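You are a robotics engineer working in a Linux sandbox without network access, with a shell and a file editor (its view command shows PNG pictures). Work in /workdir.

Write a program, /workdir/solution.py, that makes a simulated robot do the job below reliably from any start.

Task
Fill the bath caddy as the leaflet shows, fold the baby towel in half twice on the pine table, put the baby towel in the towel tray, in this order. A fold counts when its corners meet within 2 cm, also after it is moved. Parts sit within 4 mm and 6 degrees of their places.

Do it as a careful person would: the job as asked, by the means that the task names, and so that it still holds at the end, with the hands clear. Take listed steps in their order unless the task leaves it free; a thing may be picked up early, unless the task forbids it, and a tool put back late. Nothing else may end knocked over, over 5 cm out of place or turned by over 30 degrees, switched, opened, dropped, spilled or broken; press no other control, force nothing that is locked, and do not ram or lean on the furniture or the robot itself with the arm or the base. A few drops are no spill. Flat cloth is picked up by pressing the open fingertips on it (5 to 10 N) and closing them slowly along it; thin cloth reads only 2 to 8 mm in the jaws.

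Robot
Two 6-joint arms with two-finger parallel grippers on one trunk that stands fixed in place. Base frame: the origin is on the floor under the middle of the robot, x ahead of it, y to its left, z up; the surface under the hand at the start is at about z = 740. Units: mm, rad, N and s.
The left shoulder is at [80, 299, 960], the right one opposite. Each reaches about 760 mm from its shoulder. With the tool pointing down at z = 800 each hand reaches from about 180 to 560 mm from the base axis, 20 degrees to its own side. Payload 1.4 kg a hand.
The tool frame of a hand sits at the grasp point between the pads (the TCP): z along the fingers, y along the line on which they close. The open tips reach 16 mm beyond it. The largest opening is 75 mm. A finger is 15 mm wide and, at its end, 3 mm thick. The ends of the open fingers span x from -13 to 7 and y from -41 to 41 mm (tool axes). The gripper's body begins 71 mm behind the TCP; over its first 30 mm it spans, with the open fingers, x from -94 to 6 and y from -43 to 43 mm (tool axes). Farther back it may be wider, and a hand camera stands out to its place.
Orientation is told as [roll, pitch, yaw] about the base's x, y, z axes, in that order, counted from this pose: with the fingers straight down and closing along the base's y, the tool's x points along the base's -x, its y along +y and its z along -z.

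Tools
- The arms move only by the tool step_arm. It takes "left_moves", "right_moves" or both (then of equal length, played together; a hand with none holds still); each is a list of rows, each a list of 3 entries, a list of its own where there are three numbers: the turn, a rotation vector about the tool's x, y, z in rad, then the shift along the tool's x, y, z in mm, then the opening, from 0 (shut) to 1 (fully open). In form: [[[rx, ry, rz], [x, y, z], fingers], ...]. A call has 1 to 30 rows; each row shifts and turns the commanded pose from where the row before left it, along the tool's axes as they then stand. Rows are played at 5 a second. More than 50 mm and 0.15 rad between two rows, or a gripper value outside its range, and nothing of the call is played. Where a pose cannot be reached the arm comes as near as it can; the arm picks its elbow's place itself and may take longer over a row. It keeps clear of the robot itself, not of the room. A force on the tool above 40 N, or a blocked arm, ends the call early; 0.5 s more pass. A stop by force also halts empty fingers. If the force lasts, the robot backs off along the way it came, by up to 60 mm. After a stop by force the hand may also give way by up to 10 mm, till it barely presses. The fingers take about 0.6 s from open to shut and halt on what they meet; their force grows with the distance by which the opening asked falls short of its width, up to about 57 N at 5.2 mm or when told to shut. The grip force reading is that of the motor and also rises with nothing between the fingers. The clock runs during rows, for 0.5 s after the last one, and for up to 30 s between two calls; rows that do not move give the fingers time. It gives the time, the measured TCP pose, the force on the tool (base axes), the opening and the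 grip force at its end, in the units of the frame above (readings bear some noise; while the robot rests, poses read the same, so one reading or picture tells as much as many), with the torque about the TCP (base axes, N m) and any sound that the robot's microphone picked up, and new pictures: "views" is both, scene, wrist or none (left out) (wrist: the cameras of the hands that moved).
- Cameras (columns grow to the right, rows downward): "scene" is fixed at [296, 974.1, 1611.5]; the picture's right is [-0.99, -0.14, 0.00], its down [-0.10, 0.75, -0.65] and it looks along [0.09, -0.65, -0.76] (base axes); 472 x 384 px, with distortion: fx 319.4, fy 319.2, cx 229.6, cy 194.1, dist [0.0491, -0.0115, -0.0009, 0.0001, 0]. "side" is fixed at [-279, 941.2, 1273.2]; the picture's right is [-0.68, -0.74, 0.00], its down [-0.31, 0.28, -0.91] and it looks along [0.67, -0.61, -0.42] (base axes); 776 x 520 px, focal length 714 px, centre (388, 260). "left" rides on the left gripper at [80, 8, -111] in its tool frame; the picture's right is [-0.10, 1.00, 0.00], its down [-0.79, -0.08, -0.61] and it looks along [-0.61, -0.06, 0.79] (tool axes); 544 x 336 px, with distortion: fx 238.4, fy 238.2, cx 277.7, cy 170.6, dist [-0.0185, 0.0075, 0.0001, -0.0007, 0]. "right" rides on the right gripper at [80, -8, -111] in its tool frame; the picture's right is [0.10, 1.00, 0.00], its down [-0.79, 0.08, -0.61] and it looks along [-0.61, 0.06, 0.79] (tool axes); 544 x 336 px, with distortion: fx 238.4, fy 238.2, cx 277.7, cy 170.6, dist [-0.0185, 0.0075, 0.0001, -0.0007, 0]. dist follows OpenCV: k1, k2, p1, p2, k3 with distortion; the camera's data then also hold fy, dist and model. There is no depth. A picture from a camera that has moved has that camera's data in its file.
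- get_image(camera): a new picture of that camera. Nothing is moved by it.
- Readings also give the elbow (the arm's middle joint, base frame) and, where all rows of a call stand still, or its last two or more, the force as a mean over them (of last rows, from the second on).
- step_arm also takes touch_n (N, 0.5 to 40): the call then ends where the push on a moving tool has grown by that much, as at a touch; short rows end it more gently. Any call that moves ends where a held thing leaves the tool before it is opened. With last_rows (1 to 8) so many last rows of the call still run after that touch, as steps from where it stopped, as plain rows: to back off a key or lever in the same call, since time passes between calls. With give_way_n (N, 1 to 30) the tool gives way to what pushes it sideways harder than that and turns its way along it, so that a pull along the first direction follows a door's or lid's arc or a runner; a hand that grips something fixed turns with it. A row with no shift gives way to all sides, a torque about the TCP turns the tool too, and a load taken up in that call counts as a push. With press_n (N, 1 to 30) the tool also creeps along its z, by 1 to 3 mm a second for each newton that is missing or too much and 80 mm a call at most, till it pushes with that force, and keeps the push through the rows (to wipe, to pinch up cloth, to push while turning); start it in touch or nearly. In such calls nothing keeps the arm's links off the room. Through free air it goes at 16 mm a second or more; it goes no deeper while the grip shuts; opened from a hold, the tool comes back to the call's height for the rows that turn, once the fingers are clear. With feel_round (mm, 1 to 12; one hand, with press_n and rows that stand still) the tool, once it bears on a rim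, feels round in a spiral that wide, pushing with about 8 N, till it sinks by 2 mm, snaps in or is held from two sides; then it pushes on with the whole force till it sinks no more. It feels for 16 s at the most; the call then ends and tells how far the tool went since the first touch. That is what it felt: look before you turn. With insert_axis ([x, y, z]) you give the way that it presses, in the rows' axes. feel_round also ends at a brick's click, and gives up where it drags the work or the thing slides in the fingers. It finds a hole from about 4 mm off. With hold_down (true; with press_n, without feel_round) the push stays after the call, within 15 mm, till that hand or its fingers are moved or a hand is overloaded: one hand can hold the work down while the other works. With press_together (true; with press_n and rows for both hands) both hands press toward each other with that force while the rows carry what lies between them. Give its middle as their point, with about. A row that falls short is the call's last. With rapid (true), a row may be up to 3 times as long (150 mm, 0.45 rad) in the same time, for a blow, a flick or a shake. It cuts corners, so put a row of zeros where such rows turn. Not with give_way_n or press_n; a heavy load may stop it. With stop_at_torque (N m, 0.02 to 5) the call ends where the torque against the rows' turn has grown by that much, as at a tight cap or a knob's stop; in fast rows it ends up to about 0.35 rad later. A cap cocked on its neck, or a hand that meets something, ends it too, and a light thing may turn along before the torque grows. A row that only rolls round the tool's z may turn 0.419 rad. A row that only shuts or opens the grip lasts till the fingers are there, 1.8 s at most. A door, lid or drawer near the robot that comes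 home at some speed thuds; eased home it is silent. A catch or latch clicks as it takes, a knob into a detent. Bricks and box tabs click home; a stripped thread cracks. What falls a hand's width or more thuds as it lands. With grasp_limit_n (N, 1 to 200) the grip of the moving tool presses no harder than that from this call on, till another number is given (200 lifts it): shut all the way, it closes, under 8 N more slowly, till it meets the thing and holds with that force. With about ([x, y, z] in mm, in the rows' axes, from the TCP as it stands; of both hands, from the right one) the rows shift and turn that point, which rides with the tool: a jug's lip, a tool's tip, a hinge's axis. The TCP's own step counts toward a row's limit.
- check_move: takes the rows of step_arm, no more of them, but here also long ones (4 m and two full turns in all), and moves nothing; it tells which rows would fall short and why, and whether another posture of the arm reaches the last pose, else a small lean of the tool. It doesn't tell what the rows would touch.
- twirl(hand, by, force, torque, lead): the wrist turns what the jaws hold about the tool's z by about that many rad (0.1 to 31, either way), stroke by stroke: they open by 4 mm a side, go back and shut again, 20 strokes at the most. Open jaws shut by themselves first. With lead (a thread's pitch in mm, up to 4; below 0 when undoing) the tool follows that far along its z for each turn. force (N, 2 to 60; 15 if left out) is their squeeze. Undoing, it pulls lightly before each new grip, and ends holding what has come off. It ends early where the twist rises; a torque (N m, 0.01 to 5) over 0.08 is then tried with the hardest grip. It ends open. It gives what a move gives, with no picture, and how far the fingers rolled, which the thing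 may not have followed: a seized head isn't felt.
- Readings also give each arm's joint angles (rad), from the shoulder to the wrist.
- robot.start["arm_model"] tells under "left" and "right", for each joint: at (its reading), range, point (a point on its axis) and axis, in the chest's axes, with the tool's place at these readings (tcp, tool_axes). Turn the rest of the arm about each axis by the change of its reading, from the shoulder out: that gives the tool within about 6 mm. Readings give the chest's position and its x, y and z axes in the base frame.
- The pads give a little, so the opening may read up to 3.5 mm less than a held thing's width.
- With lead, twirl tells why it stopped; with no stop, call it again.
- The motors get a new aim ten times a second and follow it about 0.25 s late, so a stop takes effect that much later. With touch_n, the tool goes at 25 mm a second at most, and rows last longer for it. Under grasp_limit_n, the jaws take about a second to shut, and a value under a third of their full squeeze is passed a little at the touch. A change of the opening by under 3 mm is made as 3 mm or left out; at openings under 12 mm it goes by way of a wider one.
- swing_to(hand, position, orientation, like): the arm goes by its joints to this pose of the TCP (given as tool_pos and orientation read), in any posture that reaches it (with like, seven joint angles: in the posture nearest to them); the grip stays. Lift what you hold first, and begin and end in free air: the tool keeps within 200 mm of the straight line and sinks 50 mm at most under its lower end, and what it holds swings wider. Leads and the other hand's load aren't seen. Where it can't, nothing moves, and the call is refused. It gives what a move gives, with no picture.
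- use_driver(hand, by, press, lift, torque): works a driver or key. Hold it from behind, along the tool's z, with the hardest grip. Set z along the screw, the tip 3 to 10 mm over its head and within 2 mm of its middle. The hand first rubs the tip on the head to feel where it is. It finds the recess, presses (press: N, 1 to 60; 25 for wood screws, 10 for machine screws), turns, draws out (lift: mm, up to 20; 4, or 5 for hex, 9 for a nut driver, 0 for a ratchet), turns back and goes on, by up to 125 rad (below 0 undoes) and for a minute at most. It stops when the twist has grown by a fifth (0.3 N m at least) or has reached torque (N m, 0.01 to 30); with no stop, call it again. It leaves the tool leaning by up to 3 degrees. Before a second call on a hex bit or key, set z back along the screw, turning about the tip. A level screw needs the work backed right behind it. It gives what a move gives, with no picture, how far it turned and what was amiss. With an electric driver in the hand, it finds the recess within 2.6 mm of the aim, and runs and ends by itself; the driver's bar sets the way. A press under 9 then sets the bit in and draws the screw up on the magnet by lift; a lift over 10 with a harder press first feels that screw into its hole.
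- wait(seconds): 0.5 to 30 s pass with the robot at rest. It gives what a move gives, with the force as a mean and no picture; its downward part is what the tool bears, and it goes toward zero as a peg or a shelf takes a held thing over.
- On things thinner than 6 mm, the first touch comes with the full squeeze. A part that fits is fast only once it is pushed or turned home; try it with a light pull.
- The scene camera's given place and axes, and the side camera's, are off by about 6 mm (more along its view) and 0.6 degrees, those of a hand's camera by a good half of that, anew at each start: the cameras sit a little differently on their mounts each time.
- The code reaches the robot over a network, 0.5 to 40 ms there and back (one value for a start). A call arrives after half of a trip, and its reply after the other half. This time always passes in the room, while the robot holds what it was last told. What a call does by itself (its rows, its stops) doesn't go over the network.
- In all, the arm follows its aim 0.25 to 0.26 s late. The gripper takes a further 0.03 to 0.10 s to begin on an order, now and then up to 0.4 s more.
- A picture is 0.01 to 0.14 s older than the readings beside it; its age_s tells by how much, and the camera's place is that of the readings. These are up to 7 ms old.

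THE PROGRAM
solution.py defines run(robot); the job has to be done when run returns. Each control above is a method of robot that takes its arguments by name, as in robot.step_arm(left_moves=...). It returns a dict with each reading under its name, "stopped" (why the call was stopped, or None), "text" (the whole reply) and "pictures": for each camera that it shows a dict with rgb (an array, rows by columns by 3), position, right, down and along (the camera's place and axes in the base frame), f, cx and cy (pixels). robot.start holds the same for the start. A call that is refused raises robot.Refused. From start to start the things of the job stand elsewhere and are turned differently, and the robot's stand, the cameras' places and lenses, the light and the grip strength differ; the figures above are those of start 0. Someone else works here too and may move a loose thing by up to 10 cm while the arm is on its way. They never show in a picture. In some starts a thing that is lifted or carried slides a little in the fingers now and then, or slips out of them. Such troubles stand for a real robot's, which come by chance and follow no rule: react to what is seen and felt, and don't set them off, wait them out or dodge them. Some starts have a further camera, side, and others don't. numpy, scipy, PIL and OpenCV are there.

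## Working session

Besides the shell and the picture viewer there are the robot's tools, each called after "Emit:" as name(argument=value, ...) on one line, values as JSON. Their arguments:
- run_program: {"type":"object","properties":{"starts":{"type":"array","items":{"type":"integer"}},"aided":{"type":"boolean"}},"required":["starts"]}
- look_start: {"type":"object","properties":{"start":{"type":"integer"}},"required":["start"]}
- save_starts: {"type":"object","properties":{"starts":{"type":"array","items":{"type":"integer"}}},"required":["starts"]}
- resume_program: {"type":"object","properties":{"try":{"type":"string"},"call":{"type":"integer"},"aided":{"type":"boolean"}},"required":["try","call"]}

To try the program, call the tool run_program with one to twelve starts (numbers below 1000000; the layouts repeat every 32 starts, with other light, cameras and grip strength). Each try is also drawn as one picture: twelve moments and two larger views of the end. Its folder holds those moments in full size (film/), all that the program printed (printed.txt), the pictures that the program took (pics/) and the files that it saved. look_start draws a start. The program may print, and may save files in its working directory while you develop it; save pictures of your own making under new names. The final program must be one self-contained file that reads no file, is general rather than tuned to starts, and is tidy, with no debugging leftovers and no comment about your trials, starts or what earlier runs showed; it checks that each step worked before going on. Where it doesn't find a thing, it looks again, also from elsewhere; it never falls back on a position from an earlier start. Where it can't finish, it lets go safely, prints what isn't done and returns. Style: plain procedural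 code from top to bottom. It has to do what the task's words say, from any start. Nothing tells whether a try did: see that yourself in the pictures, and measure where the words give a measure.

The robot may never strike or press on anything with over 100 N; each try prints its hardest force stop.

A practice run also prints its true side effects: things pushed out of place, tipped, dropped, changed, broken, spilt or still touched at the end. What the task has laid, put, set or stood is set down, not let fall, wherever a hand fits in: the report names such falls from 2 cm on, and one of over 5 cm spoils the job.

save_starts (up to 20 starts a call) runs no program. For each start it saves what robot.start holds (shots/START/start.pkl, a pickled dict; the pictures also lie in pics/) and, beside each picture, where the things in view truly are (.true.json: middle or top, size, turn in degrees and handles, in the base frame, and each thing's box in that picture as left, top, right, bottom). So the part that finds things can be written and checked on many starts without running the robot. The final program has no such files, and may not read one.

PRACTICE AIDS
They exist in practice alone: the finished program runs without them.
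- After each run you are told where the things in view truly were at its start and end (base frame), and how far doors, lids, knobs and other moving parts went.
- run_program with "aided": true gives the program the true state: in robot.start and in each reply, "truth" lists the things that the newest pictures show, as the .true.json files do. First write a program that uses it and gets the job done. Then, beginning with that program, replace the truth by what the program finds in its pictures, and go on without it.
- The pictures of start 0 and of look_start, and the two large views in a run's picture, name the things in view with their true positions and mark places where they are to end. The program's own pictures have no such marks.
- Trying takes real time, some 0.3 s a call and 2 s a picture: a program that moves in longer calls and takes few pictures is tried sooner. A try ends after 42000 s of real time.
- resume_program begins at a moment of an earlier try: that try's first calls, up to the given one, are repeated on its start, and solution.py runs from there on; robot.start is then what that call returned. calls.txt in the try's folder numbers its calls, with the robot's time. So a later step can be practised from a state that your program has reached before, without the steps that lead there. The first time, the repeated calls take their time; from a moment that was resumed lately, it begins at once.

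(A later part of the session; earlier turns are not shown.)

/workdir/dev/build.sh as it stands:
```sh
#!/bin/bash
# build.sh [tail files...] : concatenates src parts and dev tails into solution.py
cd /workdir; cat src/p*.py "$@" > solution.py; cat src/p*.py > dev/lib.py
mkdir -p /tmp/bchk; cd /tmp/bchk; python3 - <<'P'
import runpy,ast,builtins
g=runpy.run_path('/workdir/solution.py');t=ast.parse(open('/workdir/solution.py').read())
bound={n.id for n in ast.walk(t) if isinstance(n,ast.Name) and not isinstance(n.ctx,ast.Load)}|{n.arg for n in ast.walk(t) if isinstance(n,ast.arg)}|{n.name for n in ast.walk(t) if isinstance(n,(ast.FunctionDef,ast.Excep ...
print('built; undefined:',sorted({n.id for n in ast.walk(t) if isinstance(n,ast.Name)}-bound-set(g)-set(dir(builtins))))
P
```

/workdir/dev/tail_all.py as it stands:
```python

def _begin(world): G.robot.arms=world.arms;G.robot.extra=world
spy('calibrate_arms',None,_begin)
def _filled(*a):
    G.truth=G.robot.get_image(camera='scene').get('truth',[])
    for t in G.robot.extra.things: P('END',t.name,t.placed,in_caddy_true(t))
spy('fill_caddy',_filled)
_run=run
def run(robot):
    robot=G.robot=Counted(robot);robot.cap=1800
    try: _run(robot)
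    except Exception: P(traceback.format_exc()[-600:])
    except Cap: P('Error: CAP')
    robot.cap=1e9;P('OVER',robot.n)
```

```bash
cd /workdir; cat src/p5_plan.py; sed -n 1,75p src/p4_things.py
```

```text
# ------------------------------------------------------------------ planning

LEANS = np.arange(-1.3, 1.31, 0.1)
APPROACH = 70.0
GRIP_GAP, RELEASE_GAP = 7.0, 2.0
PALM = np.array([[x, y, -70, 17] for x in (-79, -56, -32, -9) for y in (-28, 0, 28)] + [[-44, 0, z, 33] for z in (-100, -130, -166)]
                + [[x, 8, -125, 16] for x in (5, 30, 55)] + [[88, 8, -118, 23]], float)


def finger_spheres(opening):
    """Spheres (x, y, z, radius) that fill the two fingers."""
    spheres = []
    for z in (14.5, 10, 5, 0, -6, -13, -21, -30, -40, -52):
        radius = np.interp(z, [-47, -27, -7, 3, 16], [23, 15, 9, 6, 3]) / 2
        back = np.interp(z, [-48, -42, -33, -7, 16], [-93, -63, -45, -23, -5])
        spheres += [[x, side * (opening / 2 + radius), z, radius] for side in (1, -1)
                    for x in np.linspace(back + radius, 7 - radius, int((7 - back) / max(2 * radius, 7)) + 2)]
    return np.array(spheres)


def hand_spheres(opening):
    return np.vstack([finger_spheres(opening), PALM])


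def arm_spheres(arm, q, spheres):
    """The tool's spheres and those of the wrist and forearm, in the room."""
    p, R, points, axes = chain(arm, q + arm.offsets)
    links = [[*points[4] - 63 * axes[4], 42], [*points[3], 48], [*0.7 * points[3] + 0.3 * points[2], 45]]
    return np.vstack([np.c_[spheres[:, :3] @ R.T + p, spheres[:, 3]], links])


def bodies(world, but=()):
    """The pose and solids of all that is known to stand about."""
    found = [((np.zeros(3), np.eye(3)), ROBOT_SOLIDS), (world.caddy, CADDY_SOLIDS), *world.stands.values()]
    if world.leaflet is not None:
        found.append(((world.leaflet[0], world.leaflet[1] @ rot_y(np.arctan(LEAFLET_SLOPE))), [LEAFLET_SOLID]))
    return found + [(thing.pose, thing.solids) for thing in world.things
                    if thing.pose is not None and all(thing is not other for other in but)]


def obstacles(world, but=()):
    return gather(bodies(world, but))


def in_caddy(world, point):
    return np.abs(placed(point, invert(world.caddy))[:2] / [133, 71]).max() < 1


def grip_gap(world, thing):
    """How far from each side of a thing the open jaws come down."""
    return 4.0 if in_caddy(world, thing.pose[0]) and not thing.socket else GRIP_GAP


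def lowest(spheres):
    return (spheres[:, 2] - spheres[:, 3]).min()


def grasps_of(thing):
    """Every way to hold a thing, with the tool's pose in the thing's frame; those that leave its foot out of sight
    are disliked, and so are those like one that has failed."""
    own = gather([((np.zeros(3), np.eye(3)), thing.solids)])
    grasps = []
    for number, (point, bite, width, ways, dislike) in enumerate(thing.grips):
        for way in ways:
            for step, lean in enumerate(LEANS):
                R = tool_axes(2 * np.pi * way / YAWS, lean)
                p = point - R[:, 2] * (16 - bite)
                if clearance(np.c_[PALM[:, :3] @ R.T + p, PALM[:, 3]], own) > 1:
                    across, _, along = (placed(thing.points, invert((p, R))) - [80, 8, -111]).T
                    unseen = np.clip(((across / along).max() + 0.12) / 0.03, 0, 3) ** 2
                    tried = sum(number == key[0] and abs(wrap(way - key[1], YAWS)) < 3 and abs(step - key[2]) < 3 for key in thing.spurned)
                    grasps.append(Record(key=(number, way, step), tool=(p, R), point=np.array(point, float), width=width,
                                         dislike=dislike + unseen + 4 * tried))
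    return grasps


def grasp_cost(arm, solids, pose, grasp, spheres, lift):
    """How awkward it is to come to a thing at this pose with open jaws, and to lift it; inf if it can't be done."""
    p, R = compose(pose, grasp.tool)
    if R[2, 2] > -0.2 or abs(R[2, 1]) > 0.3 + 0.15 * (pose[1][2, 2] > 0.8):
        return np.inf
    postures = []
    for offset in (0 * UP, lift * UP, -APPROACH * R[:, 2], lift / 2 * UP, -APPROACH / 2 * R[:, 2]):
        postures.append(motors_for(arm, p + offset, R))
        if slack(postures[-1]) < 0.035:
            return np.inf
    spheres = np.vstack([arm_spheres(arm, q, spheres) for q in postures])
    free, room, bend = clearance(spheres, solids), min(map(slack, postures)), min(elbow_bend(arm, q) for q in postures)
    if free < 0 or lowest(spheres) < TABLE + 0.5:
        return np.inf
    return ((max(10 - free, 0) / 3) ** 2 + (max(0.15 - room, 0) / 0.07) ** 2 + (max(1.15 - bend, 0) / 0.25) ** 2
            + 3 * (1 + R[2, 2]) * (3 if R[2, 0] > 0 else 1) + (postures[0][5] / 2) ** 2)


def grasp_costs(arm, solids, pose, grasps, gap, lift):
    hands = {width: hand_spheres(min(width + 2 * gap, 75)) for width in {grasp.width for grasp in grasps}}
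    return np.array([grasp_cost(arm, solids, pose, grasp, hands[grasp.width], lift) for grasp in grasps])


def ways_to_put(arm, solids, thing, grasps, pose, lift):
    """For each grasp, the cost of setting the thing at a pose or at the best one that is alike, and that pose."""
    costs = dict(zip((grasp.key for grasp in grasps), grasp_costs(arm, solids, pose, grasps, RELEASE_GAP, lift)))
    best = [min((costs.get((number, (way + turn) % YAWS, step), np.inf), turn) for turn in range(0, YAWS, YAWS // thing.alike))
            for number, way, step in (grasp.key for grasp in grasps)]
    return np.array([cost for cost, _ in best]), [(pose[0], pose[1] @ rot_z(2 * np.pi * turn / YAWS)) for _, turn in best]


def place_of(caddy, thing):
    return compose(caddy, (thing.place, np.eye(3)))


def is_near_place(world, thing):
    return thing.pose is not None and is_upright(thing.pose) and np.linalg.norm(thing.pose[0] - place_of(world.caddy, thing)[0]) < 15


def turn_off(thing, pose, place):
    """How far a thing at this pose is turned from its place."""
    return wrap(yaw_of(pose[1]) - yaw_of(place[1]), 2 * np.pi / thing.alike) * (thing.alike < YAWS)


def cheapest(picks, puts, grasps, final):
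    costs, poses = puts
    k = (picks + costs).argmin()
    return Record(cost=picks[k] + costs[k], grasp=grasps[k], goal=poses[k], final=final)


def free_spot(world, solids, avoid=()):
    """An empty spot of the table within easy reach, away from the points to avoid.
    The table is known to reach as far as things have stood on it."""
    def worth(spot):
        gap = clearance(np.array([[*spot + 20 * UP, 0]]), solids)
        return (min([gap, 90, *(np.linalg.norm(spot - point) - 130 for point in avoid)]) - 4 * max(50 - gap, 0)
                - 0.1 * np.linalg.norm(spot[:2] - [350, 350]))
    near, left = min([340, *(p[0] + 25 for p in world.stood)]), max([745, *(p[1] - 25 for p in world.stood)])
    return max((spot for spot in grid(np.array([400, 565, TABLE]), 150, 240, 15) if spot[0] >= near and spot[1] <= left), key=worth)


def halts(world, thing, solids):
    """Poses at which a thing may be gripped anew: turned where it stands or at its place, or at a free spot."""
    (p, R), place, spot = thing.pose, place_of(world.caddy, thing), free_spot(world, solids)
    turns = [rot_z(turn) for turn in np.radians([-120, -90, -60, -30, 30, 60, 90, 120])]
    middle = np.r_[placed(thing.points.mean(0), thing.pose)[:2], TABLE]
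    lying = [compose((spot, rot_z(yaw)), (p - middle, R)) for yaw in np.radians(range(0, 360, 30)) if not is_upright(thing.pose)]
    if thing.foot:
        return lying + [(place[0], turn @ place[1]) for turn in turns if thing.alike == 1]
    return (lying + [(p, turn @ rot_z(yaw_of(R))) for turn in turns if is_upright(thing.pose) and thing.alike < YAWS]
            + [(spot, rot_z(yaw)) for yaw in np.arange(0, 2 * np.pi / thing.alike - 0.01, np.pi / 6)])


def plan_transfer(arm, world, thing, gone=()):
    """The grasp for a thing and the pose to bring it to: its place or, where no grasp does for both, a halt on the way."""
    solids, grasps = obstacles(world, [thing, *gone]), grasps_of(thing)
    dislikes, place = np.array([grasp.dislike for grasp in grasps]), place_of(world.caddy, thing)
    if is_near_place(world, thing) and abs(turn_off(thing, thing.pose, place)) < 0.3:
        thing.pose = thing.pose[0], rot_z(-turn_off(thing, thing.pose, place) * thing.flat) @ thing.pose[1]
        return cheapest(grasp_costs(arm, solids, thing.pose, grasps, grip_gap(world, thing), 20), (dislikes, [place] * len(grasps)), grasps, True)
    picks = grasp_costs(arm, solids, thing.pose, grasps, grip_gap(world, thing), 45) + dislikes
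    steep = (np.abs(LEANS[[grasp.key[2] for grasp in grasps]]) - 0.4).clip(0) * 15 * len(thing.spurned) * thing.socket
    puts = []
    for off, dislike in [((np.zeros(3), np.eye(3)), 0), *thing.releases]:
        costs, poses = ways_to_put(arm, solids, thing, grasps, compose(place, off), 56 - placed(thing.points, off)[:, 2].min())
        puts.append((costs + dislike + steep, poses))
    plans = [cheapest(picks, put, grasps, True) for put in puts]
    last = np.min([costs for costs, _ in puts], 0) + dislikes
    if min(plan.cost for plan in plans) > 10 + picks.min() + last.min():
        for halt in halts(world, thing, solids):
            if halt[0] is thing.pose[0] or not is_upright(halt):
                put = grasp_costs(arm, solids, halt, grasps, GRIP_GAP, 5 if is_upright(halt) else 56), [halt] * len(grasps)
            else:
                put = ways_to_put(arm, solids, thing, grasps, halt, 56)
            plans.append(cheapest(picks, put, grasps, thing.foot > 0 and is_upright(halt)))
            if np.isfinite(plans[-1].cost):
                plans[-1].cost += 8 + (grasp_costs(arm, solids, halt, grasps, GRIP_GAP, 45) + last).min()
    return min(plans, key=lambda plan: plan.cost)


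def plan_aside(arm, world, thing, avoid):
    solids, grasps = obstacles(world, [thing]), grasps_of(thing)
    picks = grasp_costs(arm, solids, thing.pose, grasps, GRIP_GAP, 45) + [grasp.dislike for grasp in grasps]
    spot = free_spot(world, solids, avoid)
    return min((cheapest(picks, ways_to_put(arm, solids, thing, grasps, (spot, rot_z(yaw)), 30), grasps, False)
                for yaw in np.arange(0, 2 * np.pi / thing.alike - 0.01, np.pi / 4)), key=lambda plan: plan.cost)


def next_move(arm, world, thing):
    """The thing to move and its plan: this one, or first another that stands in the hand's way."""
    plan = plan_transfer(arm, world, thing)
    ends = [thing.pose[0], place_of(world.caddy, thing)[0]]
    ends += [end - 120 * rot_z(heading(arm, end))[:, 0] for end in ends]
    loose = [other for other in world.things if other is not thing and other.pose is not None and not other.placed and not other.foot]
    loose.sort(key=lambda other: min(np.linalg.norm(other.pose[0] - end) for end in ends))
    for count in range(1, len(loose) + 1 if plan.cost > 20 else 0):
        if plan_transfer(arm, world, thing, loose[:count]).cost < min(plan.cost - 12, 30):
            aside = plan_aside(arm, world, loose[count - 1], ends)
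            if np.isfinite(aside.cost):
                return loose[count - 1], aside
    return thing, plan


def leanings(arm, p, R):
    """A tool's axes, leaning more and more outward or inward."""
    return (rot(-lean * rot_z(heading(arm, p))[:, 1]) @ R for lean in sorted(0.04 * np.arange(-18, 23), key=abs))


def lifted(arm, pose, height):
    """A pose above another, leaning as far as the arm needs for that."""
    p = np.asarray(pose[0], float) + height * UP
    return p, next((R for R in leanings(arm, p, pose[1]) if reaches(arm, p, R, 0.03)), pose[1])


def raised(arm, q, spheres, height):
    """A posture above the given one in which the spheres are over a height, leaning as far as that takes."""
    p, R = forward(arm, q + arm.offsets)
    for leaned in leanings(arm, p, R):
        rise = max(height - p[2] - ((spheres[:, :3] @ leaned[2]) - spheres[:, 3]).min(), 0)
        above = motors_for(arm, p + rise * UP, leaned)
        if slack(above) > 0.02:
            return above
    return q


def route(arm, solids, spheres, goal, least):
    """Postures to a goal on the lowest way over a least height that keeps the spheres clear."""
    def gap(q):
        body = arm_spheres(arm, q, spheres)
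        return min(clearance(body, solids), lowest(body) - TABLE)

    wanted, ways = min(22, gap(arm.q) - 2, gap(goal) - 2), []
    for height in np.arange(least, TABLE + 231, 20):
        stops = [arm.q, raised(arm, arm.q, spheres, height), raised(arm, goal, spheres, height), goal]
        legs = [joint_line(a, b, 0.06) for a, b in zip(stops, stops[1:])]
        ways.append((min(min(map(gap, legs[0] + legs[2])) - wanted, min(map(gap, legs[1])) - 22), legs))
        if ways[-1][0] >= 0:
            break
    return max(ways, key=lambda way: way[0])[1]

# ---------------------------------------------------------------- the things
# Each has its frame at the middle of its foot. A grip is the point that is held, how far the
# tips reach past it, the width there, the directions in which the jaws may close and how little
# it is liked. A release is a pose off the place that makes room for the hand, and how little it is liked.
# A thing with a socket stands in a hole; a flat one is set square by the jaws. A mate is the way to
# the other thing in the same stand.

FLOOR = 6.0
YAWS = 24
ANY_WAY, ACROSS_Y, ACROSS_X = range(YAWS), (0, YAWS // 2), (YAWS // 4, 3 * YAWS // 4)


def new_thing(name, place, parts, solids, grips, **traits):
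    traits = dict(dict(alike=YAWS, socket=False, flat=False, rim=34.0, foot=0.0, stand=None, mate=None, squeeze=35.0, sway=(12, 8, 25), releases=[], fallen=[rot_x(np.pi / 2)]), **traits)
    return Record(name=name, place=np.array([*place, FLOOR]), parts=parts, solids=solids, grips=grips,
                  points=np.vstack([points for points, _ in parts]), pose=None, placed=False, askew=False, alarms=0, spurned=[], **traits)


def bottle(name, colours, x, r, h):
    body = turned((2.7, 0.955 * r), (h - 40, 0.965 * r), (h - 31, 0.73 * r + 2.7), (h - 23.5, 0.36 * r + 6.4), (h - 18, 9.7))
    return new_thing(name, (x, 40), [(body, colours), (turned((h - 18, 12), (h - 2, 12), (h, 10)), "white")],
                     [(0, 0, r, r, r, 0, h - 32), (0, 0, *[r / 2 + 6.5] * 3, 0, h - 22), (0, 0, 12, 12, 12, 0, h)],
                     [((0, 0, z), 11, 2 * r, ANY_WAY, 0) for z in range(max(h - 48, 54), 52, -16)] + [((0, 0, h - 9), 8, 24, ANY_WAY, 4)], socket=True)


def divider(name, x):
    return new_thing(name, (x, -29), [(plate(4, 73.2, 44.7) + 0.9 * UP, "teal")], [(0, 0, 2, 37, 0, 0, 46)],
                     [((0, 0, 35), 14, 4, ACROSS_X, 0)], alike=2, socket=True, rim=27.0, foot=6.0, stand=(0, 0, 9, 28, 0, -6, 15),
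                     mate=(52, 0, 0), squeeze=45.0, fallen=[rot_y(np.pi / 2)])


def on_edge(half_width, roll):
    """The release of a thing that stands on one long edge of its foot."""
    edge = np.array([0, -half_width * np.sign(roll), 0])
    return (edge - rot_x(roll) @ edge, rot_x(roll)), 1 + 20 * roll ** 2


def leaflet_parts():
    """The things for the caddy, in the leaflet's order."""
    body = np.maximum(oval((0, 0, 13.7), (25.5, 18.7, 18.4)), [-99, -99, 0])
    return [
        divider("first divider", -55), divider("second divider", 21),
        new_thing("soap", (-93, -29), [(block(52, 36, (0, 12, 1.5), (3, 12, 0.6), (12, 12, 0), (23, 12, 1.9)), "lilac")],
                  [(0, 0, 26, 18, 10, 0, 24)], [((0, 0, 12), 8, 36, ACROSS_Y, 0), ((0, 0, 16), 5, 36, ACROSS_Y, 2), ((0, 0, 14), 5, 52, ACROSS_X, 1),
                                                ((0, 0, 14), 6, 54, [k for k in ANY_WAY if k % 12 in (4, 5, 7, 8)], 4), ((0, 0, 19), 3, 36, ACROSS_Y, 12)],
                  alike=2, flat=True, squeeze=20.0, releases=[on_edge(16.5, roll) for roll in (-0.45, -0.3, -0.15, 0.15, 0.3, 0.45)]
                  + [((lift * UP, rot_y(-0.11)), lift ** 2 / 18) for lift in (9, 13, 17)]),
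        new_thing("cream jar", (-17, -29), [(turned((34, 22.7), (44, 22.7), (46, 20.5)), "red"), (turned((1.4, 22.1), (34, 22.1)), "white")],
                  [(0, 0, 23, 23, 23, 0, 47)], [((0, 0, 38), 10, 46, ANY_WAY, 0)], fallen=[rot_x(np.pi / 2), rot_x(np.pi)]),
        new_thing("duck", (59, -29), [(body, "yellow"), (oval((11, 0, 37), [12] * 3), "yellow"), (oval((-21.3, 0, 25.6), [5.6] * 3), "yellow"),
                                      (oval((25.3, 0, 34.8), (4.9, 5.8, 2.6)), "orange")],
                  [(0, 0, 26, 19, 19, 0, 27), (11, 0, 12, 12, 12, 0, 49)],
                  [((0, 0, 14), 10, 37, ACROSS_Y, 0), ((11, 0, 37), 6, 24, [k for k in ANY_WAY if k % 12 not in (4, 5, 6, 7, 8)], 12),
                   ((0, 0, 15), 8, 51, ACROSS_X, 25)],
                  alike=1, squeeze=8.0, sway=(16, 16, 150), fallen=[rot_x(1.4), rot_x(-1.4)]),
        bottle("bath foam bottle", "yellow white", -101, 20, 125), bottle("shampoo bottle", "blue", -45, 18.5, 118),
        bottle("body milk bottle", "pink white", 11, 17, 108), bottle("massage oil bottle", "green", 67, 15, 98),
        new_thing("hairbrush", (116, -35), [(oval((8.1, 0, 105), (8.1, 14, 14)), "white"), (oval((0, 0, 105), (6, 16, 16)), "beech"),
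                                            (turned((1, 7.2), (79, 7.3), (89, 5.3)), "beech")],
                  [(0, 0, 7.5, 7.5, 7.5, 0, 88), (4, 0, 11, 15, 6, 88, 120)], [((4, 0, 104), 14, 20, ACROSS_X, 0)],
                  alike=1, socket=True, sway=(50, 25, 25), foot=5.0, stand=(0, 31, 22, 52, 0, -5, 27), mate=(0, 62, 0),
                  fallen=[rot_y(-np.pi / 2), rot_y(np.pi / 2)]),
        new_thing("thermometer", (116, 37), [(turned((9.5, 4.8), (13.5, 6.25), (99, 6.25), (102.5, 5), (104, 3.5)), "orange")], [(0, 0, 6.5, 6.5, 6.5, 0, 104)],
                  [((0, 0, 60), 12, 13, ANY_WAY, 0), ((0, 0, 88), 12, 13, ANY_WAY, 2)], socket=True, foot=5.0, stand=(0, 0, 22, 22, 22, -5, 27), mate=(0, 62, 0))]


CADDY_SOLIDS = [(0, 40, 133, 31, 0, 0, 40), (115, 0, 18, 71, 0, 0, 40), (0, -69, 133, 2, 0, 0, 33), (-131, 0, 2, 71, 0, 0, 33),
                *[(x, y, 7, 3.5, 0, 0, 33) for x in (-55, 21) for y in (-63.5, 5.5)]]
LEAFLET_SLOPE = 0.47
LEAFLET_SOLID = (100, 0, 100, 212, 0, 0, 300)
ROBOT_SOLIDS = [(40, 0, 135, 450, 0, 780, 878), (60, 300, 55, 55, 50, 860, 1000), (60, -300, 55, 55, 50, 860, 1000)]


def is_upright(pose):
```

```bash
cd /workdir; dev/build.sh dev/common.py dev/spy.py dev/spyt.py dev/tail_all.py
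```

```text
built; undefined: ['RESUME']
```

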